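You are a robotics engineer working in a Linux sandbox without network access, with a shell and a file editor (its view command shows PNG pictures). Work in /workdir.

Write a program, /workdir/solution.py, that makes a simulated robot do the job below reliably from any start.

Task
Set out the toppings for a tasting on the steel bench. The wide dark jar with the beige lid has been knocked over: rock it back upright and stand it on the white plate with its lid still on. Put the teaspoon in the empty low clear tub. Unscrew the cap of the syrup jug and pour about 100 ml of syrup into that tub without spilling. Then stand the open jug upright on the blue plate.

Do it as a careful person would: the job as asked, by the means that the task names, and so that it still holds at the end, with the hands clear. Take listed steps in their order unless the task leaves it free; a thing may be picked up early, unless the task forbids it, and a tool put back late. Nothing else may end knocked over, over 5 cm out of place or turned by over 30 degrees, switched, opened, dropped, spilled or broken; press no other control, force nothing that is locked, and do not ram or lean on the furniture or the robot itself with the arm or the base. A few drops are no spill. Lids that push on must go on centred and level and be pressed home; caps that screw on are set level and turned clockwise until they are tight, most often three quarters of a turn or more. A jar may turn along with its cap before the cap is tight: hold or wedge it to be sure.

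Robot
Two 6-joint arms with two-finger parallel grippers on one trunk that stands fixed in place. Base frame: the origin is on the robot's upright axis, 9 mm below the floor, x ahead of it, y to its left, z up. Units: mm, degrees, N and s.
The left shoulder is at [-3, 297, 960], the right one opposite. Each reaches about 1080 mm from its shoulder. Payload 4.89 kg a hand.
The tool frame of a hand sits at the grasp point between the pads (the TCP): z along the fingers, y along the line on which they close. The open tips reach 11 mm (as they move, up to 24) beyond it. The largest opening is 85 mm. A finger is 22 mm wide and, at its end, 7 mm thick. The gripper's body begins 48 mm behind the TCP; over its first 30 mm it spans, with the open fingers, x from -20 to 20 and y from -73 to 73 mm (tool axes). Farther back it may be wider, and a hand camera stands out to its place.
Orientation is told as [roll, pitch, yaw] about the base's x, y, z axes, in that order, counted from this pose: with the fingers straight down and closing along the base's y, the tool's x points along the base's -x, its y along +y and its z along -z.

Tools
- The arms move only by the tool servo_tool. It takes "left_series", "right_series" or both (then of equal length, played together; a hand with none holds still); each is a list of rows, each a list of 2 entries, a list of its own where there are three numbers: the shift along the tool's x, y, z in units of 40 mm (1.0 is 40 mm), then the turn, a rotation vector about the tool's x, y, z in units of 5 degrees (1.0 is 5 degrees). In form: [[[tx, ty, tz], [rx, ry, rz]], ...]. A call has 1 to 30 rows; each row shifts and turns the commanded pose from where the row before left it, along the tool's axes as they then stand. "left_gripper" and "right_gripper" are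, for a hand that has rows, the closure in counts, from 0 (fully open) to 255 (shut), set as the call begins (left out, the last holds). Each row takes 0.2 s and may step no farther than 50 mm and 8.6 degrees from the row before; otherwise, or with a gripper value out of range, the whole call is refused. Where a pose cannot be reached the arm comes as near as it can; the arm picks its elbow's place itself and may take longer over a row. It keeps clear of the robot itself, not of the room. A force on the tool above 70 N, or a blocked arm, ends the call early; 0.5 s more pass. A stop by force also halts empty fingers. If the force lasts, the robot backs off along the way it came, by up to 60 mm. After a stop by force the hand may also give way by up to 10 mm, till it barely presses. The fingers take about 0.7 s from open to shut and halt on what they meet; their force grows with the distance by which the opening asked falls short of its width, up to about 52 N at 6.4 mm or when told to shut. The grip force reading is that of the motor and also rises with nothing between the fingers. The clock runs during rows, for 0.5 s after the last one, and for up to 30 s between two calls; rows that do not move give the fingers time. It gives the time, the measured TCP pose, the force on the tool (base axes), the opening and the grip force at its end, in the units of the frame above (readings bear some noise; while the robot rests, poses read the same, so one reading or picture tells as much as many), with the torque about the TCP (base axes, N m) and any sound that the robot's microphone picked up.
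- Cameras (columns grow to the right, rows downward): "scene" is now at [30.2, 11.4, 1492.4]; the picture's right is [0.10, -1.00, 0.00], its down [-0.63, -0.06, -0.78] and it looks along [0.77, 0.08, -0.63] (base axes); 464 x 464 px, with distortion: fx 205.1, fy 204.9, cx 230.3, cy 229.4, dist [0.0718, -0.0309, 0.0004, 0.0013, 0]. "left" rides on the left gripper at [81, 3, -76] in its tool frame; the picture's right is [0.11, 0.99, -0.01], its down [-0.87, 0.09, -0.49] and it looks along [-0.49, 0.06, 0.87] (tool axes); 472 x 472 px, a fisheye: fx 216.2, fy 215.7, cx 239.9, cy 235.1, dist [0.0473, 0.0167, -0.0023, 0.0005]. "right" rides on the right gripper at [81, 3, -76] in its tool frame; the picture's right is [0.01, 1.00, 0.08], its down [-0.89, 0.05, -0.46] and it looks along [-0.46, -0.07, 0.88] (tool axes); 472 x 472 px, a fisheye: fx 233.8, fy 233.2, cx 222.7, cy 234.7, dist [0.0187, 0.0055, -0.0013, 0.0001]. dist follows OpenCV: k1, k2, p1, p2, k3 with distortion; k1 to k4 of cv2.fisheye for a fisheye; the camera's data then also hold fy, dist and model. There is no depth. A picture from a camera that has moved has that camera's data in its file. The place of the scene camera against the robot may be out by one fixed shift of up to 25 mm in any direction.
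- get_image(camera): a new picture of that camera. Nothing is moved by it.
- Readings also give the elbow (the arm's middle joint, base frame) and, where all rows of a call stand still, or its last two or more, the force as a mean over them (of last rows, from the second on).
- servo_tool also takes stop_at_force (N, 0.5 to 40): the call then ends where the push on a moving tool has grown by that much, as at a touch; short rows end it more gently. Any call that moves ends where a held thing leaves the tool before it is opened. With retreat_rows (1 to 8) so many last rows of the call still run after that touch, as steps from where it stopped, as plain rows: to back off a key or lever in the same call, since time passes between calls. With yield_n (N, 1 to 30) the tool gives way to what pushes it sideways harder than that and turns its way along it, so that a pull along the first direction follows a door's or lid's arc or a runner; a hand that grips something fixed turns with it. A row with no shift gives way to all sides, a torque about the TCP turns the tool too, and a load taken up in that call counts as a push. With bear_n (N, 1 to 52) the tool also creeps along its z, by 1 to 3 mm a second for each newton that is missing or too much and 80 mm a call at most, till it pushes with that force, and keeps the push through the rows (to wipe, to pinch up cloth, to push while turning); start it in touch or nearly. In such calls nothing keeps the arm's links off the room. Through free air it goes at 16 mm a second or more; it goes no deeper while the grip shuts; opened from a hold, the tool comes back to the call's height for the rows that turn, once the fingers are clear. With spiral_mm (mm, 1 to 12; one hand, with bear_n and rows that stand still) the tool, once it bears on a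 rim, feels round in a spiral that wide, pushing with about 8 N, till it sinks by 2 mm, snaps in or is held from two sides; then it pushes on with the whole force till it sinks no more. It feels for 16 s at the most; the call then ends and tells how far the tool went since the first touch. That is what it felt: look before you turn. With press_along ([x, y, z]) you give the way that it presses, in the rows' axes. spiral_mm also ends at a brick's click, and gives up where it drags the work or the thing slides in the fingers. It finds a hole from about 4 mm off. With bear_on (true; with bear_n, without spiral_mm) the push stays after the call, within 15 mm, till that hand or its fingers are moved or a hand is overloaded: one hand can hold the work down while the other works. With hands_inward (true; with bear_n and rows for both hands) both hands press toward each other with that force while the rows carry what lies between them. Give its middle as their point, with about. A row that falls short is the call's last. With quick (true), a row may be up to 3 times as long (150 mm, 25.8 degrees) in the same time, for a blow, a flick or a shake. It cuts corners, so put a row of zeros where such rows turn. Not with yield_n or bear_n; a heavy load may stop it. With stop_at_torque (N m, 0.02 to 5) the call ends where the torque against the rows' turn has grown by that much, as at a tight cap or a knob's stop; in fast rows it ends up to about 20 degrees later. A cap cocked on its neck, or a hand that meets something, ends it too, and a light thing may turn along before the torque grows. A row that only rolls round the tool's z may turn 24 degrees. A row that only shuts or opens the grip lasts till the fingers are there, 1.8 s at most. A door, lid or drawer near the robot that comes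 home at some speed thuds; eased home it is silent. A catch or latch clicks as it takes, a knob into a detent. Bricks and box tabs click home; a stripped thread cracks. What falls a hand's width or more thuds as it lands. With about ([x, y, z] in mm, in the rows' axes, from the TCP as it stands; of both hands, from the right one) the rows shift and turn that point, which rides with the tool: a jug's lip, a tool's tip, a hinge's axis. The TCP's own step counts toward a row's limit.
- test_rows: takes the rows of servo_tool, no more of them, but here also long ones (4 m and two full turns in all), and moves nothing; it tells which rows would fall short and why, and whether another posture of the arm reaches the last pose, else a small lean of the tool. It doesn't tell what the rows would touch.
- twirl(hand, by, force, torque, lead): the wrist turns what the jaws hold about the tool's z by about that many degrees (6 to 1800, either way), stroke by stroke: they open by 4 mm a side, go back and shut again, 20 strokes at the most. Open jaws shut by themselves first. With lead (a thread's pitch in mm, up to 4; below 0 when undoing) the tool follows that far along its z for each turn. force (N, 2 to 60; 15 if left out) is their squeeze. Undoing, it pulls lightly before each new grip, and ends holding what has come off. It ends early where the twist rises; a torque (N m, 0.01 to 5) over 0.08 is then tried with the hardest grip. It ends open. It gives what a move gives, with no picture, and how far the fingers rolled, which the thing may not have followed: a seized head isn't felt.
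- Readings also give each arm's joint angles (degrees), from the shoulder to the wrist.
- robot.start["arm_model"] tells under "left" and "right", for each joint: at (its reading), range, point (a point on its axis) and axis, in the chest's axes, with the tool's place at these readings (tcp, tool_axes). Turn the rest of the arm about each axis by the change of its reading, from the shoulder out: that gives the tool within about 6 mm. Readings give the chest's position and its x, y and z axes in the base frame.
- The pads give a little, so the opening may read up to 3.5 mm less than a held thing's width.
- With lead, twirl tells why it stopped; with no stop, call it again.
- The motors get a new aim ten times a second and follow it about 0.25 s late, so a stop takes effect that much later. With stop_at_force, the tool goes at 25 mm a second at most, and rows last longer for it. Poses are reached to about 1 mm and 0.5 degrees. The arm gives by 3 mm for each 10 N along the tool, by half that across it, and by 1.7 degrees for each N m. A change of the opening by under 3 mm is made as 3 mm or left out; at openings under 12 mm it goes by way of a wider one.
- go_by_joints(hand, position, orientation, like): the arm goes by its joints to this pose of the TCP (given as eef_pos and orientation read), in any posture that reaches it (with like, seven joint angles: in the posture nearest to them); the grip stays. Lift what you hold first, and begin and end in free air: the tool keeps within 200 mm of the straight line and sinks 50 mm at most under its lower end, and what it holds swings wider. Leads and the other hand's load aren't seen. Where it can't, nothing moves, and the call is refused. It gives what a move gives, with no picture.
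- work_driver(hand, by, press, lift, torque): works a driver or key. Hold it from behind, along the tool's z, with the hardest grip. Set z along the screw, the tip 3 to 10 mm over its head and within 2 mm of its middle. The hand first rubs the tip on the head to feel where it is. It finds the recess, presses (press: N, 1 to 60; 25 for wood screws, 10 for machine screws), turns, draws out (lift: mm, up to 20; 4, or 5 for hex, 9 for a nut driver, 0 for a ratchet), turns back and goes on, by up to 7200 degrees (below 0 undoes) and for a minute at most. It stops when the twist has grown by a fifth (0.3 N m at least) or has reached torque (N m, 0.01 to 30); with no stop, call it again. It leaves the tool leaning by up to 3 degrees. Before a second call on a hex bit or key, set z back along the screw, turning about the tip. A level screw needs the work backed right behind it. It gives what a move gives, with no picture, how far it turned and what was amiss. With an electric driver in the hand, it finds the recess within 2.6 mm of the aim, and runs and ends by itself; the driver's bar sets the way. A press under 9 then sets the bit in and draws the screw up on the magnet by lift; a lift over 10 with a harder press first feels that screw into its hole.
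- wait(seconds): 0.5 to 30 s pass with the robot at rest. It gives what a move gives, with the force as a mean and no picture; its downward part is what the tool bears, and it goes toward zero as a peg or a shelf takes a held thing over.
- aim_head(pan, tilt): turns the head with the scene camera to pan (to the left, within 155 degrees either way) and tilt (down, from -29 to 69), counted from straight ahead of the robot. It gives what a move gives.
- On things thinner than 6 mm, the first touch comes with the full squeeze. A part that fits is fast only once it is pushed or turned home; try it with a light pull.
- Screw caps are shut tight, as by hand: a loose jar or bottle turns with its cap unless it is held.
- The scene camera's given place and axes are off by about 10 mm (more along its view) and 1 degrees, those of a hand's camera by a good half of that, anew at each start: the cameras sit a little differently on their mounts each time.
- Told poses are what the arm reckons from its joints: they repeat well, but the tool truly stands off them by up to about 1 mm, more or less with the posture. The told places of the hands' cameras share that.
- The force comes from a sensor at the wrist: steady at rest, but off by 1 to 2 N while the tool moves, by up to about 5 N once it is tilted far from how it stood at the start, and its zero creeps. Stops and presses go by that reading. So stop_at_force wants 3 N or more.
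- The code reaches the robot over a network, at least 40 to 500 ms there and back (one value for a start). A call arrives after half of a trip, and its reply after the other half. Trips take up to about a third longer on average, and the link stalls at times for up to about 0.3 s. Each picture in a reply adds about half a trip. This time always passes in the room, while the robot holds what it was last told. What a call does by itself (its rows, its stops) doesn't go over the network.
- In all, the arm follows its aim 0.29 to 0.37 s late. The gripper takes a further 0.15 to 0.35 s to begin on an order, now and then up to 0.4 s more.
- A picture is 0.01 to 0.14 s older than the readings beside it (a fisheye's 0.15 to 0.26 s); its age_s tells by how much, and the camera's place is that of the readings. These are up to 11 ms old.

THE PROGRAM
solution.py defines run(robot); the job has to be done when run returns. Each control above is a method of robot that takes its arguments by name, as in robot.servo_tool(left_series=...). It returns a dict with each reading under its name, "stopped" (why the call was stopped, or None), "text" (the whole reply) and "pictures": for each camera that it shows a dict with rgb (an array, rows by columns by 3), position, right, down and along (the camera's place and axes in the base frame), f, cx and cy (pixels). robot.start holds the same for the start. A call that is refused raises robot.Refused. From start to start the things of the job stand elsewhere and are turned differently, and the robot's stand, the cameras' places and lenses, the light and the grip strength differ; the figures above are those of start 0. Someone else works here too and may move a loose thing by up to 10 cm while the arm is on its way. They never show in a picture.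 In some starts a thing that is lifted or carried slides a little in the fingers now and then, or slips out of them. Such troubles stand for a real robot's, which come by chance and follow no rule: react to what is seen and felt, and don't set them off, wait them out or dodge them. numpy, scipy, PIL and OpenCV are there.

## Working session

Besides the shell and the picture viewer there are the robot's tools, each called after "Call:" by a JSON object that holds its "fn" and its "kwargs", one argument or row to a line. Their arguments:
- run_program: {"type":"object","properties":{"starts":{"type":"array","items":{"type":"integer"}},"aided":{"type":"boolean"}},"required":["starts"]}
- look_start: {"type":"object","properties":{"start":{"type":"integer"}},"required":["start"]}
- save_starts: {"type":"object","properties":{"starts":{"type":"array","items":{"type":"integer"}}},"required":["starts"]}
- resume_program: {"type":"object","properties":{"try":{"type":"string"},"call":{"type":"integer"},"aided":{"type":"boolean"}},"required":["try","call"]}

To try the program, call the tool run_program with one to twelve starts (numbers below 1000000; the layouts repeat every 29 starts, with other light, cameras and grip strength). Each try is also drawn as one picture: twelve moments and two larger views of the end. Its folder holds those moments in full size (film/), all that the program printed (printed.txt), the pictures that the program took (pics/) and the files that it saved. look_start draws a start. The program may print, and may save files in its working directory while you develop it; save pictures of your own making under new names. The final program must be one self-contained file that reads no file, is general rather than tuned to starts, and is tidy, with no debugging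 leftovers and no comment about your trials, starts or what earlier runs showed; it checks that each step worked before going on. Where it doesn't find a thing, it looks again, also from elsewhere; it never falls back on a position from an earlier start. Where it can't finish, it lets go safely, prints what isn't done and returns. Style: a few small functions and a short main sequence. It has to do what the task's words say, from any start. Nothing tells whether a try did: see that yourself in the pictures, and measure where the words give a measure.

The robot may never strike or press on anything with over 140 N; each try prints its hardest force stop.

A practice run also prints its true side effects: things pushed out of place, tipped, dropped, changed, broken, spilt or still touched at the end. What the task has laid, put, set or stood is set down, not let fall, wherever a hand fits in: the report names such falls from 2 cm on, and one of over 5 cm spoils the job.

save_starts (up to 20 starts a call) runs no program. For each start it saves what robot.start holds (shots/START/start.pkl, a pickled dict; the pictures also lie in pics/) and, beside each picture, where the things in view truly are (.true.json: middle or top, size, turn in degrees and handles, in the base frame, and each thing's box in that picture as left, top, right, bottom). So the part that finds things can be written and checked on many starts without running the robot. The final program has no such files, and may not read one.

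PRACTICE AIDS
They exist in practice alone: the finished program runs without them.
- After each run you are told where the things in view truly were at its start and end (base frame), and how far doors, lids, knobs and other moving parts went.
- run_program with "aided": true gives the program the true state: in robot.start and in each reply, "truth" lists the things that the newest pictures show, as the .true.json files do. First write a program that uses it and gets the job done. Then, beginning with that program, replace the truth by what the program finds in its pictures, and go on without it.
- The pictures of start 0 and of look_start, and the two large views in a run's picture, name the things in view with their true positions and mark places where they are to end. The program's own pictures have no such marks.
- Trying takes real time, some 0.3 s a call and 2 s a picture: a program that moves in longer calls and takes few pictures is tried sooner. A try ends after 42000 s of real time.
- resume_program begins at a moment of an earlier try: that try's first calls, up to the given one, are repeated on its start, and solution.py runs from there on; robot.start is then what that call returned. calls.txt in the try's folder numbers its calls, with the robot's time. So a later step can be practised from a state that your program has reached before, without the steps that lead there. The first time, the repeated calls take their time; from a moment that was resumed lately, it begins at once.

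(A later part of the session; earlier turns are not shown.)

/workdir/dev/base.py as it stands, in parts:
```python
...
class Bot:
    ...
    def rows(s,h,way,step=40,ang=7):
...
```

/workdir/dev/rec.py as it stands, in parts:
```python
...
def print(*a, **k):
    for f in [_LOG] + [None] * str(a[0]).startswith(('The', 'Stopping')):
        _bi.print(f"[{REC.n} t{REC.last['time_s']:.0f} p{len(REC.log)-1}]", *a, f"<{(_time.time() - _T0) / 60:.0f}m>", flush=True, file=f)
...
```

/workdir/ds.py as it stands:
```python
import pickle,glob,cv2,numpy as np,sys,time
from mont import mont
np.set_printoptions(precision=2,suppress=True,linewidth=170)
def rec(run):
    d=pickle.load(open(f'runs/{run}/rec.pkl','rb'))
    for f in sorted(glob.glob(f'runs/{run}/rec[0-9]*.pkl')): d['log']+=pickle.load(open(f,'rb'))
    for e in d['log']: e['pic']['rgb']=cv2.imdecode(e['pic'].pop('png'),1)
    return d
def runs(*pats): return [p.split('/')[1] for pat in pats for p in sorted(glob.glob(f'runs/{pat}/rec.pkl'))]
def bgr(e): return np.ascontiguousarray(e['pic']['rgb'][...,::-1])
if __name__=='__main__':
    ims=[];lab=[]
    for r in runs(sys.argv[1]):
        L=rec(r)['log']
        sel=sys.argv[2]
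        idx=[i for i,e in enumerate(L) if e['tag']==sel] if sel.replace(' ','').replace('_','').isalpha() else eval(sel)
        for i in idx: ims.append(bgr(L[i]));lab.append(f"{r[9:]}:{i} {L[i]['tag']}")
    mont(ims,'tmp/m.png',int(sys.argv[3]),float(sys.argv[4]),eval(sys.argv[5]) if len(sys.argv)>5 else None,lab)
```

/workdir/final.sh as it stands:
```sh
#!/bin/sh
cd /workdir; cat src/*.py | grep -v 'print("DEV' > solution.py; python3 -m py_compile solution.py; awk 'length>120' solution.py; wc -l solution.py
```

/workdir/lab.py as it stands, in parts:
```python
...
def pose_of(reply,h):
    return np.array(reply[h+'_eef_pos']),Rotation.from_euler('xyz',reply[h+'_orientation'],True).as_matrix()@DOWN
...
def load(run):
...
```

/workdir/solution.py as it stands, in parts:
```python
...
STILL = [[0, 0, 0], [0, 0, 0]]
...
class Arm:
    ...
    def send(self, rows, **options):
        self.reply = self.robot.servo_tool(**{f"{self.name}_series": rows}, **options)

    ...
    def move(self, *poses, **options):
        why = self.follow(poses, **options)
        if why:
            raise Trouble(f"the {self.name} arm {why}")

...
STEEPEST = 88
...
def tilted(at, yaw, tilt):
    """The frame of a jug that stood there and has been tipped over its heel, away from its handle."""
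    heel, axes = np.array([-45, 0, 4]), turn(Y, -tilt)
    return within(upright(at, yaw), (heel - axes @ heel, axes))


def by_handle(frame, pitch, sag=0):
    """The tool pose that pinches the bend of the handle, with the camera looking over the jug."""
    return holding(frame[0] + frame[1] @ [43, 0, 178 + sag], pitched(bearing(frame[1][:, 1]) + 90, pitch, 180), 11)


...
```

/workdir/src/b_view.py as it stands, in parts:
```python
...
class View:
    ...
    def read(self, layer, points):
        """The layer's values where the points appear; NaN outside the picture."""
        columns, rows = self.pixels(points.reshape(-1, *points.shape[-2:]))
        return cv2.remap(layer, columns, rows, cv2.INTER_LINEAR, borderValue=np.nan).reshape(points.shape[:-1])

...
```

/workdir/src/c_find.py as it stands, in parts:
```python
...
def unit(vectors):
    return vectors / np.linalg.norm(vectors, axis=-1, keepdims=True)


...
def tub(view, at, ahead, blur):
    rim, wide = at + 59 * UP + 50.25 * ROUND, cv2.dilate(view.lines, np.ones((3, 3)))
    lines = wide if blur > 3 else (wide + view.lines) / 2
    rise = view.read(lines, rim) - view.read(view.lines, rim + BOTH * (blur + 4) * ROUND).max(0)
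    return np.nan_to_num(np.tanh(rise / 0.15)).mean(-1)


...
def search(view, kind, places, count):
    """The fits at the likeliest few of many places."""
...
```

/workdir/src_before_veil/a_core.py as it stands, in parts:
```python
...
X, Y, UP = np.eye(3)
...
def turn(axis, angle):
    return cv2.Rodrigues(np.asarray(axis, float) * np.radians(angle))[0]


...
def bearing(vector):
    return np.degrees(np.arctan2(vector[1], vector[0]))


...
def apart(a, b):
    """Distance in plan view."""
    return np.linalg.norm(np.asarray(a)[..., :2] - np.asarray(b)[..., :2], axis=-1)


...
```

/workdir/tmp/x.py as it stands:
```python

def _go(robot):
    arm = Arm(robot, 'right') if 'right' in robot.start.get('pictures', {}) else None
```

```bash
cd /workdir && ./final.sh && cat dev/heelx.py | head -30; cat > tmp/capdrift.py <<'EOF'
exec(open('lab.py').read())
import re
for f in sorted(glob.glob('runs/0[4-6]*/rec.pkl')):
    run=f.split('/')[1];log=open(f'runs/{run}/log.txt').read()
    P=re.findall(r'DEV pour ([\d.]+)',log)
    if not P and 'would pour' not in log: continue
    d=pickle.load(open(f,'rb'));seq=[];tub=None;phase=0;first=last=None;mid=[]
    for e in d['log']:
        if e['tag'] in('pour',) or (e['tag']=='target tub' and first is not None): phase=1
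        elif phase==1: phase=2
        for t in e['truth'] or []:
            if 'portion tub' in t['name'] and phase==0: tub=np.array(t['centre'])
        for t in e['truth'] or []:
            if 'jug cap' in t['name'] and t['centre'][2]<900:
                c=np.array(t['centre'])
                if phase==0: first=c
                elif phase==1: mid.append(c)
                elif last is None: last=c
    if first is None or tub is None: continue
    w=unit((first-tub)*[1,1,0]);n=np.cross(UP,w)
    print(run,'dips',len(P),P[-1:] ,'d0 %.0f'%apart(first,tub),'moved',None if last is None else (round((last-first)@w),round((last-first)@n)),'mid',[round((c-first)@w) for c in mid],re.findall(r'pinch ([\d. ]+)',log)[-1:],re.findall(r'landed \w+ ([-\d.]+)',log)[-1:])
EOF
python3 tmp/capdrift.py
```

```text
1395 solution.py


def _peek(what):
    b = _B[0]; b.picture(); e = REC.log[-1]; arm = b.active
    T = {t['name']: t for t in e['truth']}
    j = T['maple syrup jug']; pose = arm.pose(); rest, tub_at = b.things['cap'][0], b.things['tub'][0]; yaw = bearing(rest - tub_at)
    ax = turn(UP, yaw) @ turn(Y, -j['tilt']); org = np.array(j['centre']) - ax @ [4, 0, 102.5]
    heel = org + ax @ [-45, 0, 4]; grip = ax.T @ (pose[0] + 11 * pose[1][:, 2] - org); R = turn(UP, yaw + 180).T
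    print('PEEK', what, 'tilt', j['tilt'], 'grip', grip, 'heel', R @ (heel - rest), 'cap', R @ (np.array(T['jug cap']['centre']) - rest) if 'jug cap' in T else '', arm.read('force'), R @ arm.read('wrist_torque') * 100)
_B = []
def pour(bench, arm, steepest):
    def tilting(tilt):
        return pouring(rest, tub_at, tilt, steepest, sag)
    _B.append(bench); print('steepest', steepest)
    (at, yaw), rest, tub_at, sag = bench.things["open jug"], bench.things["cap"][0], bench.things["tub"][0], 0
    at = at + approach(bench, arm, "open jug", by_handle(upright(at, yaw), 45), HANDLE)
    pinch(arm, HANDLE)
    track = skirting(at, yaw, rest, tub_at)
    arm.move(*lifting(track), shifted(tilting(HANGING), 16 * UP), step=10, swing=3)
    _peek('hanging')
    sag = land_heel(arm, tilting(HANGING))
    _peek('landed')
    for t in range(HANGING + 6, 65, 6):
        arm.move(tilting(t), step=10, swing=3); _peek(t)
    raise Lost('dev end')
041_start14 dips 14 ['86.6'] d0 214 moved (1, -1) mid [0, 1, 1, 1, 1, 0, 0, 0, 0, 1, 1, 1, 1, 1, 1] ['10.0 15.3 '] ['2.1']
041_start2 dips 14 ['86.9'] d0 212 moved (0, 0) mid [0, 0, 0, 0, 0, 0, -1, -1, -1, 0, 0, 0, 0, 0, 0] ['10.6 16.9 '] ['3.9']
041_start22 dips 10 ['79.8'] d0 207 moved (-3, -1) mid [-4, 1, 1, 2, 2, 2, 2, 2, 2, 2, 2] ['10.1 21.2 '] ['2.5']
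041_start24 dips 10 ['81.3'] d0 212 moved (0, 0) mid [0, 0, 0, 0, 0, 0, 0, 0, 0, 0, 0] ['10.1 16.8 '] ['3.0']
043_start106 dips 12 ['84.0'] d0 209 moved (0, 0) mid [0, 0, 0, 0, 0, 0, 0, 0, 0, 0, 0, 0, 0] ['10.0 22.0 '] ['0.6']
043_start108 dips 12 ['84.6'] d0 208 moved None mid [0, 0, 0] ['10.0 19.0 '] ['2.2']
043_start113 dips 10 ['82.4'] d0 209 moved (-1, 0) mid [0, 0, 0, 0, 0, 0, 0, 0, -1, -1, -1] ['10.0 21.8 '] ['0.8']
043_start114 dips 10 ['81.0'] d0 207 moved (0, 0) mid [0, 0, 0, 0, 0, 0, 0, 0, 0, 0, 0] ['9.9 15.8 '] ['1.9']
043_start116 dips 9 ['78.8'] d0 207 moved (1, 0) mid [0, 0, 0, 0, 0, 0, 1, 1, 1, 1] ['10.4 54.8 '] ['2.4']
043_start123 dips 12 ['84.0'] d0 212 moved None mid [0, 0, 0, 0, 0, 0, 0, -1, -1] ['10.4 38.4 '] ['3.4']
043_start125 dips 10 ['79.3'] d0 209 moved (0, 0) mid [0, 0, 0, 0, 0, 0, 0, 0, 0, 0, 0] ['9.9 53.7 '] ['2.2']
043_start126 dips 10 ['80.5'] d0 214 moved (-11, 1) mid [-1, -2, -2, -2, -2, -4, -6, -5, -7, -7, -7] ['9.9 27.9 '] ['1.0']
047_start146 dips 9 ['77.7'] d0 209 moved (0, 0) mid [0, 0, 0, 0, 0, 0, 0, 0, 0, 0] ['10.0 15.1 '] ['-1.1']
047_start148 dips 9 ['78.6'] d0 209 moved None mid [0, 0, 0, 0, 0, 0, 0, 0] ['10.0 35.8 '] ['-0.4']
047_start149 dips 11 ['81.6'] d0 209 moved (0, 0) mid [0, 0, 0, 0, 0, 0, 0, 0, 0, 0, 0, 0] ['10.0 20.7 '] ['-1.3']
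047_start150 dips 13 ['86.1'] d0 209 moved None mid [0, 0] ['10.0 21.8 '] ['-1.3']
047_start151 dips 13 ['85.1'] d0 208 moved None mid [0, 1, 1, 1, 0, 0, 0, 0, 0, 0] ['9.9 16.5 '] ['-2.1']
047_start153 dips 12 ['81.8'] d0 205 moved None mid [0, 0, 0] ['9.9 22.8 '] ['-1.0']
047_start156 dips 11 ['82.0'] d0 210 moved None mid [] ['10.1 26.6 '] ['3.6']
047_start157 dips 13 ['85.7'] d0 209 moved (6, 1) mid [0, 0, 0, 0, 0, 0, 0, 0, 0, 0, 0, 0, 0, 0] ['10.1 40.3 '] ['-1.8']
047_start158 dips 11 ['82.2'] d0 209 moved (-1, 0) mid [0, 0, 0, 0, 0, 0, -1, -1, -1, -1, -1, -1] ['10.1 52.2 '] ['2.0']
047_start160 dips 12 ['82.8'] d0 209 moved (0, 0) mid [0, 0, 0, 0, 0, 0, 0, 0, 0, 0, 0, 0, 0] ['10.1 34.3 '] ['-1.2']
047_start161 dips 14 ['86.3'] d0 212 moved None mid [0, -1, -1, -1, 0, -1, -1, -1, -1, -1, -1, -1, -1, -1] ['10.1 16.7 '] ['-1.1']
047_start162 dips 13 ['85.3'] d0 213 moved (0, 0) mid [0, 0, 0, 0, 0, 0, 0, 0, 0, 0, 0, 0, 0, 0] ['10.0 23.1 '] ['-0.5']
048_start153 dips 12 ['82.2'] d0 205 moved (0, 0) mid [0, 0, 0, 0, 0, 0, 0, 0, 0, 0, 0, 0, 0] ['10.5 32.7 '] ['-1.2']
048_start176 dips 11 ['81.8'] d0 211 moved None mid [0, 0, 0, 0, 0, 0, 0, 0, 0, 0, 0, 0] ['10.0 19.2 '] ['-0.8']
048_start181 dips 11 ['82.1'] d0 207 moved None mid [0, 0, 0] ['9.9 16.1 '] ['-1.9']
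048_start182 dips 11 ['81.4'] d0 210 moved (1, 1) mid [-5, -1, -2, -1, -1, -2, -3, -3, -3, -4, -4, -3] ['9.9 23.4 '] ['-1.1']
048_start188 dips 10 ['80.0'] d0 211 moved (0, 0) mid [0, 0, 0, 0, 0, 0, 0, 0, 0, 0, 0] ['9.9 29.1 '] ['-1.1']
048_start194 dips 13 ['83.2'] d0 208 moved (0, 0) mid [0, 0, 0, 0, 0, 0, 0, 0, 0, 0, 0, 0, 0, 0] ['10.2 15.7 '] ['-1.4']
048_start197 dips 12 ['83.7'] d0 210 moved (0, 0) mid [0, 0, 0, 0, 0, 0, 0, 0, 0, 0, 0, 0, 0] ['9.9 23.3 '] ['-1.6']
048_start198 dips 13 ['85.7'] d0 210 moved (0, 0) mid [0, 0, 0, 0, 0, 0, 0, 0, 0, 0, 0, 0, 0, 0] ['10.1 20.9 '] ['-0.7']
048_start199 dips 10 ['80.2'] d0 211 moved (0, 0) mid [0, 0, 0, 0, 0, 0, 0, 0, 0, 0, 0] ['10.0 24.0 '] ['-1.3']
048_start202 dips 9 ['79.3'] d0 209 moved (0, 0) mid [0, 0, 0, 0, 0, 0, 0, 0, 0, 0] ['10.1 18.8 '] ['-1.0']
052_start203 dips 9 ['77.9'] d0 213 moved (0, 0) mid [0, 0, 0, 0, 0, 0, 0, 0, 0, 0] ['9.9 22.4 '] ['-0.1']
052_start204 dips 12 ['84.7'] d0 206 moved (1, 1) mid [0, 0, 0, 0, 0, -1, -2, -2, -2, -2, -1, 0, 1] ['10.1 18.0 '] ['-0.7']
052_start208 dips 10 ['78.8'] d0 212 moved (0, 0) mid [0, 0, 0, 0, 0, 0, 0, 0, 0, 0, 0] ['9.9 22.9 '] ['-1.5']
052_start209 dips 9 ['79.8'] d0 208 moved (-1, 0) mid [0, 0, 0, 0, 0, 0, 0, 0, 0, 0] ['10.1 17.1 '] ['-0.9']
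052_start210 dips 12 ['83.8'] d0 208 moved None mid [] ['10.1 24.9 '] ['-1.4']
052_start212 dips 14 ['87.6'] d0 207 moved (0, 1) mid [0, 0, 0, 0, 0, 0, 0, 0, 0, 0, 0, 0, 0, 0, 0] ['10.0 15.9 '] ['-1.3']
052_start213 dips 12 ['83.0'] d0 209 moved (-24, 0) mid [-4, -1, -1, -1, -2, -2, -2, -4, -5, -6, -5, -4, -4] ['9.9 28.2 '] ['1.6']
052_start221 dips 12 ['84.6'] d0 208 moved (1, 7) mid [-2, 0, 0, -1, -1, -1, -1, -1, -1, 1, 2, 2, 2] ['10.0 36.8 '] ['1.7']
052_start222 dips 12 ['84.6'] d0 205 moved (-1, -1) mid [0, 0, 0, -1, -1, -1, -1, -1, -1, -1, -1, -1, -1] ['9.9 44.3 '] ['-1.0']
060_start207 dips 14 ['88'] d0 210 moved (24, -2) mid [0, 0, 0, 0, 0, 0, 0, 2, 7, 12, 15, 18, 19, 20, 21] ['9.9 16.0 '] ['-0.3']
060_start241 dips 13 ['86.3'] d0 206 moved (-1, 0) mid [0, 0, 0, -1, -1, -1, -1, -1, -1, -1, -1, -1, -1, -1] ['10.0 24.8 '] ['-1.2']
060_start243 dips 10 ['79.1'] d0 207 moved (-1, 0) mid [0, 0, 0, 0, 0, 0, 0, 0, 0, 0, 0] ['10.0 16.4 '] ['-0.7']
060_start246 dips 9 ['77.3'] d0 207 moved (-1, 0) mid [-1, -1, -1, -1, -1, -1, -1, -1, -1, -1] ['9.9 22.7 '] ['-1.5']
060_start247 dips 14 ['87.2'] d0 206 moved (0, 0) mid [0, 0, 0, 0, 0, 0, 0, 0, 0, 0, 0, 0, 0, 0, 0] ['10.0 23.2 '] ['-0.9']
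060_start248 dips 13 ['86.0'] d0 211 moved (0, 0) mid [0, 0, 0, 0, 0, 0, 0, 0, 0, 0, 0, 0, 0, 0] ['10.1 16.9 '] ['4.0']
060_start254 dips 9 ['77.6'] d0 212 moved (0, 0) mid [0, 0, 0, 0, 0, 0, 0, 0, 0, 0] ['9.9 16.2 '] ['-0.9']
060_start255 dips 11 ['82.2'] d0 211 moved (0, -1) mid [0, 0, 0, 0, 0, 0, 0, 0, 0, 0, 0, 0] ['9.9 34.7 '] ['-1.4']
060_start256 dips 13 ['84.7'] d0 210 moved None mid [-1, -1] ['10.0 34.0 '] ['-1.5']
060_start257 dips 10 ['81.2'] d0 208 moved (-1, 0) mid [0, 0, 0, -1, 0, -1, -1, -1, -1, -1, -1] ['9.9 26.8 '] ['-0.9']
069_start614 dips 0 [] d0 209 moved None mid [] ['10.1 24.7 '] ['-1.1']
069_start617 dips 0 [] d0 209 moved None mid [-18] ['10.4 24.6 '] ['-3.1']
069_start618 dips 0 [] d0 208 moved None mid [0] ['9.9 30.8 '] ['-0.9']
```

```bash
cd /workdir && cat > tmp/heelpos.py <<'EOF'
exec(open('lab.py').read())
import re
np.set_printoptions(precision=0,suppress=True,linewidth=200)
for f in sorted(glob.glob('runs/0[4-7]*/rec.pkl')):
    run=f.split('/')[1];log=open(f'runs/{run}/log.txt').read()
    if len(sys.argv)>1 and not re.search(sys.argv[1],run): continue
    if 'DEV pour' not in log and 'would pour' not in log: continue
    d=pickle.load(open(f,'rb'));rows=[]
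    for e in d['log']:
        T={t['name']:t for t in e['truth'] or []}
        if e['tag'] in('pour','target tub') and 'maple syrup jug' in T and T['maple syrup jug']['tilt']>40 and 'portion tub' in T:
            pose=pose_of(e['reply'],e['cam']);j=T['maple syrup jug'];tub=np.array([*T['portion tub']['centre'][:2],T['portion tub']['foot_top_z'][0]])
            w=unit(np.cross(pose[1][:,1],UP));w*=np.sign(w@(tub-j['centre']));yaw=bearing(-w);n=np.cross(UP,w)
            ax=turn(UP,yaw)@turn(Y,-j['tilt']);org=np.array(j['centre'])-ax@[4,0,102.5];heel=org+ax@[-45,0,4];grip=ax.T@(pose[0]+11*pose[1][:,2]-org)
            c=T.get('jug cap');pitch=np.degrees(np.arctan2(-pose[1][2,2],pose[1][:,2]@w))
            rows.append([j['tilt'],pitch,*grip,(tub-heel)@w,heel[2]-tub[2]]+([(heel-c['centre'])@w,(heel-c['centre'])@n,c['tilt']] if c else [np.nan]*3))
    if not rows: continue
    R=np.array(rows);print(run[:3],run[9:],'tilt,pitch',R[0,:2],'grip',R[0,2:5],'heel',R[0,5:7],'oncap',R[0,7:],'last',R[-1,7:],'maxtilt',np.nanmax(np.r_[0,R[:,9]]),re.findall(r'pinch [\d.]+ ([\d.]+)',log)[-1],re.findall(r'landed \w+ ([-\d.]+)',log)[-1])
    if len(sys.argv)>2: print(R.T)
EOF
python3 tmp/heelpos.py; python3 tmp/heelpos.py "060_start207|052_start213|043_start126" v
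```

```text
041 14 tilt,pitch [ 61. 100.] grip [ 41.   0. 176.] heel [201.  21.] oncap [14.  2.  0.] last [3. 1. 0.] maxtilt 5.0 15.3 2.1
041 2 tilt,pitch [ 62. 100.] grip [ 41.   0. 179.] heel [205.  21.] oncap [8. 3. 0.] last [2. 3. 0.] maxtilt 5.0 16.9 3.9
041 22 tilt,pitch [ 61. 100.] grip [ 39.   0. 178.] heel [201.  22.] oncap [2. 4. 0.] last [-1.  4.  0.] maxtilt 0.0 21.2 2.5
041 24 tilt,pitch [ 61. 100.] grip [ 39.  -1. 178.] heel [202.  21.] oncap [ 9. -1.  0.] last [ 5. -1.  0.] maxtilt 1.0 16.8 3.0
043 106 tilt,pitch [ 62. 100.] grip [ 41.  -0. 179.] heel [207.  21.] oncap [3. 2. 0.] last [-2.  2.  0.] maxtilt 0.0 22.0 0.6
043 108 tilt,pitch [ 62. 100.] grip [ 43.   0. 179.] heel [201.  21.] oncap [7. 1. 0.] last [5. 1. 0.] maxtilt 0.0 19.0 2.2
043 113 tilt,pitch [61. 75.] grip [ 44.   0. 175.] heel [198.  21.] oncap [11.  2.  0.] last [4. 2. 0.] maxtilt 0.0 21.8 0.8
043 114 tilt,pitch [ 63. 100.] grip [ 43.   0. 179.] heel [203.  23.] oncap [4. 1. 0.] last [3. 1. 0.] maxtilt 0.0 15.8 1.9
043 116 tilt,pitch [ 62. 101.] grip [ 42.   0. 180.] heel [203.  21.] oncap [ 4. -1.  0.] last [ 4. -1.  0.] maxtilt 0.0 54.8 2.4
043 123 tilt,pitch [ 63. 101.] grip [ 44.   0. 180.] heel [206.  23.] oncap [ 6. -2.  0.] last [ 5. -2.  0.] maxtilt 0.0 38.4 3.4
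043 125 tilt,pitch [ 63. 101.] grip [ 45.  -1. 179.] heel [203.  22.] oncap [6. 0. 0.] last [3. 0. 0.] maxtilt 0.0 53.7 2.2
043 126 tilt,pitch [62. 88.] grip [ 42.   0. 177.] heel [207.  21.] oncap [6. 4. 0.] last [3. 3. 0.] maxtilt 0.0 27.9 1.0
047 146 tilt,pitch [ 63. 100.] grip [ 41.  -1. 177.] heel [207.  23.] oncap [3. 0. 0.] last [2. 0. 0.] maxtilt 0.0 15.1 -1.1
047 148 tilt,pitch [ 62. 101.] grip [ 42.   1. 179.] heel [206.  22.] oncap [ 3. -1.  0.] last [ 1. -1.  0.] maxtilt 0.0 35.8 -0.4
047 149 tilt,pitch [ 63. 101.] grip [ 44.   0. 178.] heel [207.  22.] oncap [ 2. -1.  0.] last [ 1. -1.  0.] maxtilt 0.0 20.7 -1.3
047 150 tilt,pitch [ 63. 100.] grip [ 44.  -0. 177.] heel [207.  22.] oncap [ 2. -1.  0.] last [ 3. -0.  0.] maxtilt 0.0 21.8 -1.3
047 151 tilt,pitch [ 62. 100.] grip [ 41.   0. 176.] heel [205.  21.] oncap [3. 2. 0.] last [1. 2. 0.] maxtilt 0.0 16.5 -2.1
047 153 tilt,pitch [ 62. 100.] grip [ 42.   1. 178.] heel [203.  22.] oncap [2. 1. 0.] last [-0.  2.  0.] maxtilt 0.0 22.8 -1.0
047 157 tilt,pitch [ 61. 101.] grip [ 40.   0. 177.] heel [203.  21.] oncap [ 6. -2.  0.] last [-2. -3.  0.] maxtilt 0.0 40.3 -1.8
047 158 tilt,pitch [ 63. 100.] grip [ 44.  -1. 180.] heel [206.  22.] oncap [3. 1. 0.] last [ 1. -0.  0.] maxtilt 0.0 52.2 2.0
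047 160 tilt,pitch [ 62. 101.] grip [ 42.  -1. 178.] heel [205.  22.] oncap [ 4. -2.  0.] last [ 1. -1.  0.] maxtilt 0.0 34.3 -1.2
047 161 tilt,pitch [ 62. 101.] grip [ 44.   0. 177.] heel [206.  21.] oncap [6. 2. 0.] last [-2.  2.  0.] maxtilt 0.0 16.7 -1.1
047 162 tilt,pitch [ 62. 101.] grip [ 45.  -1. 178.] heel [206.  21.] oncap [6. 0. 0.] last [-2.  2.  0.] maxtilt 0.0 23.1 -0.5
048 153 tilt,pitch [ 62. 100.] grip [ 42.  -0. 178.] heel [205.  21.] oncap [ 0. -1.  0.] last [-4. -1.  0.] maxtilt 0.0 32.7 -1.2
048 176 tilt,pitch [ 62. 100.] grip [ 43.   1. 177.] heel [205.  21.] oncap [5. 2. 0.] last [4. 2. 0.] maxtilt 0.0 19.2 -0.8
048 181 tilt,pitch [ 61. 100.] grip [ 41.  -0. 178.] heel [202.  21.] oncap [ 5. -1.  0.] last [ 4. -1.  0.] maxtilt 0.0 16.1 -1.9
048 182 tilt,pitch [ 61. 101.] grip [ 42.   0. 177.] heel [202.  21.] oncap [3. 0. 0.] last [1. 1. 0.] maxtilt 0.0 23.4 -1.1
048 188 tilt,pitch [ 62. 101.] grip [ 45.   1. 177.] heel [204.  21.] oncap [7. 0. 0.] last [ 5. -1.  0.] maxtilt 0.0 29.1 -1.1
048 194 tilt,pitch [ 62. 100.] grip [ 43.   0. 176.] heel [204.  22.] oncap [4. 2. 0.] last [1. 1. 0.] maxtilt 0.0 15.7 -1.4
048 197 tilt,pitch [ 62. 100.] grip [ 41.  -1. 177.] heel [207.  21.] oncap [ 3. -2.  0.] last [-2. -2.  0.] maxtilt 0.0 23.3 -1.6
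048 198 tilt,pitch [ 62. 101.] grip [ 44.   0. 178.] heel [207.  21.] oncap [ 3. -2.  0.] last [-4. -2.  0.] maxtilt 0.0 20.9 -0.7
048 199 tilt,pitch [60. 76.] grip [ 39.   1. 175.] heel [199.  21.] oncap [12. -1.  0.] last [10. -2.  1.] maxtilt 2.0 24.0 -1.3
048 202 tilt,pitch [ 63. 101.] grip [ 43.   0. 178.] heel [206.  22.] oncap [3. 3. 0.] last [2. 2. 0.] maxtilt 0.0 18.8 -1.0
052 203 tilt,pitch [ 63. 100.] grip [ 45.  -1. 178.] heel [209.  21.] oncap [4. 2. 0.] last [-0.  3.  0.] maxtilt 0.0 22.4 -0.1
052 204 tilt,pitch [ 63. 100.] grip [ 43.   0. 177.] heel [207.  22.] oncap [-0. -1.  0.] last [-4. -0.  0.] maxtilt 0.0 18.0 -0.7
052 208 tilt,pitch [ 62. 100.] grip [ 43.   1. 178.] heel [207.  20.] oncap [5. 2. 0.] last [4. 2. 0.] maxtilt 0.0 22.9 -1.5
052 209 tilt,pitch [ 63. 100.] grip [ 42.   1. 176.] heel [205.  22.] oncap [ 3. -2.  0.] last [ 3. -2.  0.] maxtilt 0.0 17.1 -0.9
052 212 tilt,pitch [ 60. 100.] grip [ 41.  -0. 178.] heel [197.  21.] oncap [9. 1. 0.] last [-4.  3.  0.] maxtilt 0.0 15.9 -1.3
052 213 tilt,pitch [61. 88.] grip [ 43.  -1. 178.] heel [200.  21.] oncap [5. 1. 0.] last [3. 0. 0.] maxtilt 0.0 28.2 1.6
052 221 tilt,pitch [ 62. 101.] grip [ 42.  -0. 181.] heel [203.  20.] oncap [ 3. -2.  0.] last [ 2. -1.  0.] maxtilt 0.0 36.8 1.7
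052 222 tilt,pitch [ 62. 100.] grip [ 41.   0. 179.] heel [206.  21.] oncap [-1.  1.  0.] last [-3.  2.  0.] maxtilt 0.0 44.3 -1.0
060 207 tilt,pitch [ 41. 100.] grip [ 41.   1. 183.] heel [140.   3.] oncap [70. -4.  0.] last [39. -6.  0.] maxtilt 0.0 16.0 -0.3
060 241 tilt,pitch [ 61. 100.] grip [ 42.  -1. 178.] heel [201.  22.] oncap [ 5. -0.  0.] last [-7. -0.  0.] maxtilt 0.0 24.8 -1.2
060 243 tilt,pitch [ 63. 100.] grip [ 42.   0. 178.] heel [205.  22.] oncap [ 2. -0.  0.] last [ 1. -1.  0.] maxtilt 0.0 16.4 -0.7
060 246 tilt,pitch [ 63. 100.] grip [ 43.   0. 177.] heel [209.  22.] oncap [-3. -1.  0.] last [-3. -1.  0.] maxtilt 0.0 22.7 -1.5
060 247 tilt,pitch [ 61. 100.] grip [ 44.   0. 178.] heel [199.  21.] oncap [8. 1. 0.] last [-4. -1.  0.] maxtilt 0.0 23.2 -0.9
060 248 tilt,pitch [ 62. 100.] grip [ 46.   1. 181.] heel [205.  21.] oncap [6. 0. 0.] last [-2. -1.  0.] maxtilt 0.0 16.9 4.0
060 254 tilt,pitch [ 63. 100.] grip [ 42.   0. 176.] heel [210.  23.] oncap [ 2. -3.  0.] last [ 1. -2.  0.] maxtilt 0.0 16.2 -0.9
060 255 tilt,pitch [ 62. 101.] grip [ 43.   1. 178.] heel [206.  21.] oncap [5. 2. 0.] last [-1.  0.  0.] maxtilt 0.0 34.7 -1.4
060 256 tilt,pitch [ 62. 100.] grip [ 41.   0. 177.] heel [205.  21.] oncap [5. 2. 0.] last [4. 2. 0.] maxtilt 0.0 34.0 -1.5
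060 257 tilt,pitch [61. 75.] grip [ 40.  -1. 174.] heel [201.  22.] oncap [8. 1. 0.] last [5. 2. 0.] maxtilt 1.0 26.8 -0.9
069 617 tilt,pitch [ 59. 100.] grip [ 33.  -0. 182.] heel [205.  22.] oncap [-14.   5.   0.] last [-14.   5.   0.] maxtilt 0.0 24.6 -3.1
069 618 tilt,pitch [ 63. 100.] grip [ 44.   1. 178.] heel [206.  22.] oncap [2. 1. 0.] last [2. 1. 0.] maxtilt 0.0 30.8 -0.9
043 126 tilt,pitch [62. 88.] grip [ 42.   0. 177.] heel [207.  21.] oncap [6. 4. 0.] last [3. 3. 0.] maxtilt 0.0 27.9 1.0
[[ 62.  60.  62.  64.  65.  67.  68.  69.  70.  70.  71.]
 [ 88.  87.  87.  87.  87.  87.  87.  88.  88.  88.  88.]
 [ 42.  43.  43.  44.  43.  43.  44.  44.  43.  42.  43.]
 [  0.   0.   0.   0.  -0.   0.  -0.   0.  -0.  -0.  -1.]
 [177. 177. 177. 175. 176. 175. 174. 174. 174. 174. 174.]
 [207. 206. 206. 206. 205. 205. 204. 205. 205. 204. 205.]
 [ 21.  22.  21.  22.  21.  21.  23.  23.  23.  22.  23.]
 [  6.   6.   6.   7.   7.   6.   5.   4.   2.   3.   3.]
 [  4.   4.   4.   4.   4.   4.   5.   5.   4.   4.   3.]
 [  0.   0.   0.   0.   0.   0.   0.   0.   0.   0.   0.]]
052 213 tilt,pitch [61. 88.] grip [ 43.  -1. 178.] heel [200.  21.] oncap [5. 1. 0.] last [3. 0. 0.] maxtilt 0.0 28.2 1.6
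[[ 61.  61.  62.  64.  66.  68.  70.  70.  71.  72.  73.  73.  74.]
 [ 88.  88.  87.  88.  88.  88.  88.  88.  88.  88.  88.  88.  88.]
 [ 43.  43.  42.  42.  43.  42.  43.  42.  42.  42.  43.  42.  42.]
 [ -1.  -0.  -1.  -0.  -1.  -1.  -0.  -1.  -0.  -1.  -1.  -1.  -1.]
 [178. 177. 178. 177. 176. 175. 175. 175. 174. 174. 173. 174. 173.]
 [200. 203. 203. 203. 202. 203. 204. 200. 201. 200. 201. 201. 202.]
 [ 21.  21.  20.  21.  21.  23.  22.  22.  23.  23.  23.  22.  24.]
 [  5.   5.   6.   6.   6.   5.   4.   5.   4.   4.   3.   4.   3.]
 [  1.   1.   1.   1.  -0.  -0.   1.   0.   0.  -0.  -0.   0.   0.]
 [  0.   0.   0.   0.   0.   0.   0.   0.   0.   0.   0.   0.   0.]]
060 207 tilt,pitch [ 41. 100.] grip [ 41.   1. 183.] heel [140.   3.] oncap [70. -4.  0.] last [39. -6.  0.] maxtilt 0.0 16.0 -0.3
[[ 41.  41.  46.  47.  51.  53.  56.  58.  60.  63.  66.  68.  69.  70.  71.]
 [100.  99. 100. 100. 100. 100. 100. 100. 100. 100. 100. 100. 100. 100. 100.]
 [ 41.  39.  39.  37.  38.  38.  39.  38.  39.  40.  41.  41.  41.  42.  43.]
 [  1.   1.   0.  -0.  -1.  -0.   0.  -0.   0.   0.  -0.   0.  -0.  -0.  -0.]
 [183. 175. 175. 175. 173. 173. 173. 172. 173. 172. 173. 174. 174. 174. 173.]
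 [140. 144. 155. 154. 161. 163. 167. 168. 170. 177. 186. 192. 194. 197. 199.]
 [  3.   3.   2.   2.   3.   3.   2.   2.   1.   3.   2.   3.   3.   2.   4.]
 [ 70.  66.  54.  55.  48.  47.  43.  44.  46.  46.  42.  40.  40.  39.  39.]
 [ -4.  -4.  -5.  -5.  -6.  -6.  -5.  -5.  -5.  -6.  -6.  -6.  -6.  -6.  -6.]
 [  0.   0.   0.   0.   0.   0.   0.   0.   0.   0.   0.   0.   0.   0.   0.]]
```

```bash
cd /workdir && cat > dev/s626.py <<'EOF'


def _pouring(rest, tub_at, tilt, steepest, deepest=0):
    way = unit(tub_at - rest)
    back = np.interp(max(tilt, deepest), [73, 80, STEEPEST], [255, 264, 271])
    frame = tilted(tub_at - back * way + np.interp(tilt, [40, 60], [16, 20]) * UP, bearing(-way), tilt)
    return by_handle(frame, min(45 + tilt, steepest), 0)


def run(robot):
    np.set_printoptions(precision=1, suppress=True, linewidth=170)
    class R:
        def __getattr__(s, n): return getattr(robot, n)
    r = R(); r.start = dict(robot.start)
    r.start["pictures"] = robot.get_image(camera="right")["pictures"]
    right = Arm(r, "right")
    tub_at = np.array([702., -171, 858.5])
    way = unit(np.cross(right.aim[1][:, 1], UP)); way *= np.sign(way[1])
    rest = tub_at - 209 * way
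    off = right.aim[0] - _pouring(rest, tub_at, 64, 100)[0]
    print("off", off)
    axes0 = right.aim[1]
    def show(tag):
        right.send([STILL])
        T = {t["name"]: t for t in robot.get_image(camera="right")["truth"]}
        j, c, pose = T["maple syrup jug"], T.get("jug cap"), right.pose()
        ax = turn(UP, bearing(-way)) @ turn(Y, -j["tilt"]); org = np.array(j["centre"]) - ax @ [4, 0, 102.5]
        heel = org + ax @ [-45, 0, 4]; grip = ax.T @ (pose[0] + 11 * pose[1][:, 2] - org)
        print(round(tag, 1), "tilt", j["tilt"], "grip", grip, "heel", round((tub_at - heel) @ way), round(heel[2] - tub_at[2]),
              "cap", c and (round((tub_at - c["centre"]) @ way), c["tilt"]), right.read("force"), right.read("grasp_force"), flush=True)
    show(64)
    for tilt in np.arange(70, LAST, 1.7):
        dip = [tilt - 4, *[tilt] * 6, tilt - 4, tilt - 8]
        right.move(*[(_pouring(rest, tub_at, t, 100, tilt * PIVOT)[0] + off, axes0) for t in dip], step=8, swing=3)
        show(tilt)
EOF
(cat src/*.py dev/s626.py; echo "PIVOT, LAST = 0, 82") > solution.py
```

```text
(no output)
```

Call:
{"fn": "resume_program", "kwargs": {
  "try": "070_start626",
  "call": 243,
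  "aided": true
}}

```text
start 626: the program ran to its end; ended at 534 s after 27 calls; force stops 0; side effects: maple tipped; maple is still touched; picture: runs/072_start626/film.png
truly, at the start (base frame, mm): hazelnut spread jar middle [891.0, 171.0, 904.0], turned 95.0 degrees; side plate middle [762.0, 558.0, 868.0], turned 29.0 degrees; maple syrup jug middle [749.0, 83.0, 961.0], turned 48.0 degrees; portion tub middle [702.0, -171.0, 888.0], turned -162.0 degrees; side plate middle [1050.0, -154.0, 868.0], turned 161.0 degrees; teaspoon middle [884.0, -577.0, 865.0], turned 172.0 degrees; jug cap middle [746.0, 80.0, 1056.0], turned 48.0 degrees
truly, at the end (base frame, mm): hazelnut spread jar middle [761.0, 557.0, 942.0], turned 122.0 degrees; side plate middle [762.0, 558.0, 868.0], turned 29.0 degrees; maple syrup jug middle [746.0, -283.0, 947.0], turned -69.0 degrees; portion tub middle [702.0, -171.0, 888.0], turned -162.0 degrees; side plate middle [1050.0, -154.0, 868.0], turned 161.0 degrees; teaspoon middle [722.0, -165.0, 904.0], turned -158.0 degrees; jug cap middle [782.0, -411.0, 868.0], turned -112.0 degrees; sample drawer middle [804.0, 24.0, 734.0], slid to 0.0 (shut 0.0, open 360.0)
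truly, parts that move: sample drawer slides from 0 (shut) to 360 (open) mm: 0 at the start, 0 to 0 on the way, 0 at the end; ticket drawer slides from 0 (shut) to 360 (open) mm: 0 at the start, 0 to 0 on the way, 0 at the end; sealer arm turns from 0 (shut) to 20 (open) degrees: -0 at the start, -0 to -0 on the way, -0 at the end; sealer time dial turns from 0 (shut) to 180 (open) degrees: 0 at the start, 0 to 0 on the way, 0 at the end
off [-0.4 -1.9  4. ]
64 tilt 61 grip [ 44.1  -1.3 178.4] heel 203 21 cap (209, 0) [ 0.2 -0.3  2.5] 35.2
70.0 tilt 61 grip [ 44.6  -0.4 178.9] heel 209 21 cap (213, 0) [-0.5  1.8 -5.4] 35.2
71.7 tilt 63 grip [ 45.3   0.1 178.1] heel 208 21 cap (215, 0) [ 0.1  1.4 -8.2] 34.8
73.4 tilt 64 grip [ 44.6  -0.9 178.3] heel 207 21 cap (216, 0) [-0.9  0.9 -6.5] 35.3
75.1 tilt 70 grip [ 44.9  -0.7 177.8] heel 218 29 cap (219, 0) [ -0.9   1.  -11. ] 35.7
76.8 tilt 71 grip [ 44.2  -0.3 177.5] heel 216 28 cap (220, 0) [ -0.3   1.2 -10.3] 35.2
78.5 tilt 72 grip [ 43.7   0.4 177.1] heel 214 27 cap (221, 0) [ -0.3   1.1 -10.5] 35.6
80.2 tilt 74 grip [ 44.1   0.  176.5] heel 213 28 cap (228, 0) [ -0.3   0.9 -10.6] 34.9
81.9 tilt 64 grip [ 44.1   0.1 178.8] heel 187 1 cap (253, 0) [-0.7  0.3 -8.6] 35.0
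```

```bash
cd /workdir && cat > tmp/stiff.py <<'EOF'
exec(open('lab.py').read())
import re
np.set_printoptions(precision=1,suppress=True,linewidth=200)
out=[]
for f in sorted(glob.glob('runs/0[4-7]*/rec.pkl')):
    run=f.split('/')[1];log=open(f'runs/{run}/log.txt').read()
    if 'DEV pour' not in log: continue
    d=pickle.load(open(f,'rb'));rows=[]
    for e in d['log']:
        T={t['name']:t for t in e['truth'] or []}
        if e['tag'] in('pour','target tub') and 'maple syrup jug' in T and T['maple syrup jug']['tilt']>40 and 'portion tub' in T:
            pose=pose_of(e['reply'],e['cam']);j=T['maple syrup jug']
            w=unit(np.cross(pose[1][:,1],UP));w*=np.sign(w@(np.array(T['portion tub']['centre'])-j['centre']));n=np.cross(UP,w)
            rows.append([e['reply'][e['cam']+'_force'][2],np.array(e['reply'][e['cam']+'_wrist_torque'])@n])
    R=np.array(rows);g=[float(x) for x in re.findall(r'\] grip [\d.]+ ([\d.]+)',log)]
    out.append((float(re.findall(r'pinch [\d.]+ ([\d.]+)',log)[-1]),run[9:],round(max(g,default=0)),R[0,0],round(np.median(R[3:6,0]),1),round(R[0,1],2),round(np.median(R[3:6,1]),2)))
for o in sorted(out): print(*o)
EOF
python3 tmp/stiff.py | paste - - -
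```

```text
numpy/_core/fromnumeric.py:3860: RuntimeWarning: Mean of empty slice.
  return _methods._mean(a, axis=axis, dtype=dtype,
numpy/_core/_methods.py:144: RuntimeWarning: invalid value encountered in scalar divide
  ret = ret.dtype.type(ret / rcount)
Traceback (most recent call last):
  File "/workdir/tmp/stiff.py", line 16, in <module>
    out.append((float(re.findall(r'pinch [\d.]+ ([\d.]+)',log)[-1]),run[9:],round(max(g,default=0)),R[0,0],round(np.median(R[3:6,0]),1),round(R[0,1],2),round(np.median(R[3:6,1]),2)))
                                                                                                    ~^^^^^
IndexError: too many indices for array: array is 1-dimensional, but 2 were indexed
```

```bash
cd /workdir && sed -i 's/^    R=np.array(rows);g=/    if len(rows)<6: continue\n    R=np.array(rows);g=/' tmp/stiff.py && python3 tmp/stiff.py | paste - - -; (cat src/*.py dev/s626.py | sed 's/right.read("force"), right.read("grasp_force")/right.read("force"), round(right.read("wrist_torque") @ np.cross(UP, way), 2)/') > tmp/x.py; echo ok
```

```text
15.1 146 39 -3.7 -5.1 0.43 -0.02	15.3 14 52 -1.3 -5.3 0.3 -0.01	15.7 194 59 -4.9 -5.3 0.23 -0.23
15.8 114 32 -6.2 -4.0 -0.12 -0.07	15.9 212 61 -2.0 -6.2 0.29 -0.24	16.0 207 55 19.9 -8.2 -0.05 -0.14
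16.2 254 20 -0.4 -5.9 0.22 -0.12	16.4 243 76 -5.0 -6.2 0.06 -0.08	16.5 151 42 -4.2 -6.5 0.09 -0.12
16.7 161 34 -3.0 -6.5 0.3 -0.18	16.8 24 54 1.2 -4.9 -0.09 -0.18	16.9 2 21 -3.8 -6.0 0.1 -0.24
16.9 248 33 0.5 -4.4 0.03 -0.24	17.1 209 29 -4.1 -5.7 0.48 0.05	18.0 204 37 -2.9 -6.0 0.1 -0.41
18.8 202 48 -3.4 -7.0 0.42 -0.01	19.2 176 73 -3.9 -6.3 0.25 -0.14	20.7 149 54 -0.1 -4.5 0.47 0.08
20.9 198 42 -3.3 -5.8 0.02 -0.25	21.2 22 82 -2.6 -5.9 0.19 -0.04	21.8 113 75 -0.1 -4.9 -0.07 -0.18
22.0 106 37 -0.8 -5.6 0.16 -0.13	22.4 203 94 -1.1 -6.1 0.36 0.01	22.7 246 75 -3.7 -7.5 0.2 -0.24
22.9 208 77 -2.2 -7.6 0.31 -0.23	23.1 162 88 0.5 -4.8 0.43 -0.19	23.2 247 39 1.6 -5.9 0.59 -0.21
23.3 197 85 -1.1 -6.5 0.19 -0.11	23.4 182 89 0.4 -6.9 0.33 -0.37	24.0 199 81 -2.1 -7.9 0.44 -0.21
24.8 241 92 -1.3 -6.4 0.3 -0.35	26.8 257 47 -6.2 -7.5 0.19 -0.09	27.9 126 93 -4.8 -6.6 0.11 -0.11
28.2 213 94 0.2 -6.0 0.3 -0.12	29.1 188 74 -1.4 -7.3 0.36 -0.37	32.7 153 58 -1.9 -6.4 0.19 -0.12
34.3 160 59 -3.7 -7.9 0.36 -0.31	34.7 255 61 1.2 -3.3 0.15 -0.17	35.8 148 67 0.3 -8.4 0.73 -0.45
36.8 221 64 0.1 -6.4 0.31 -0.27	38.4 123 64 -1.5 -7.2 0.37 -0.37	40.3 157 69 0.4 -9.1 0.44 -0.5
44.3 222 75 -3.0 -6.8 0.26 -0.09	52.2 158 91 -0.9 -6.8 0.13 -0.17	53.7 125 93 -2.6 -6.5 0.34 -0.28
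54.8 116 95 -0.7 -7.6 0.52 -0.41		
ok
```

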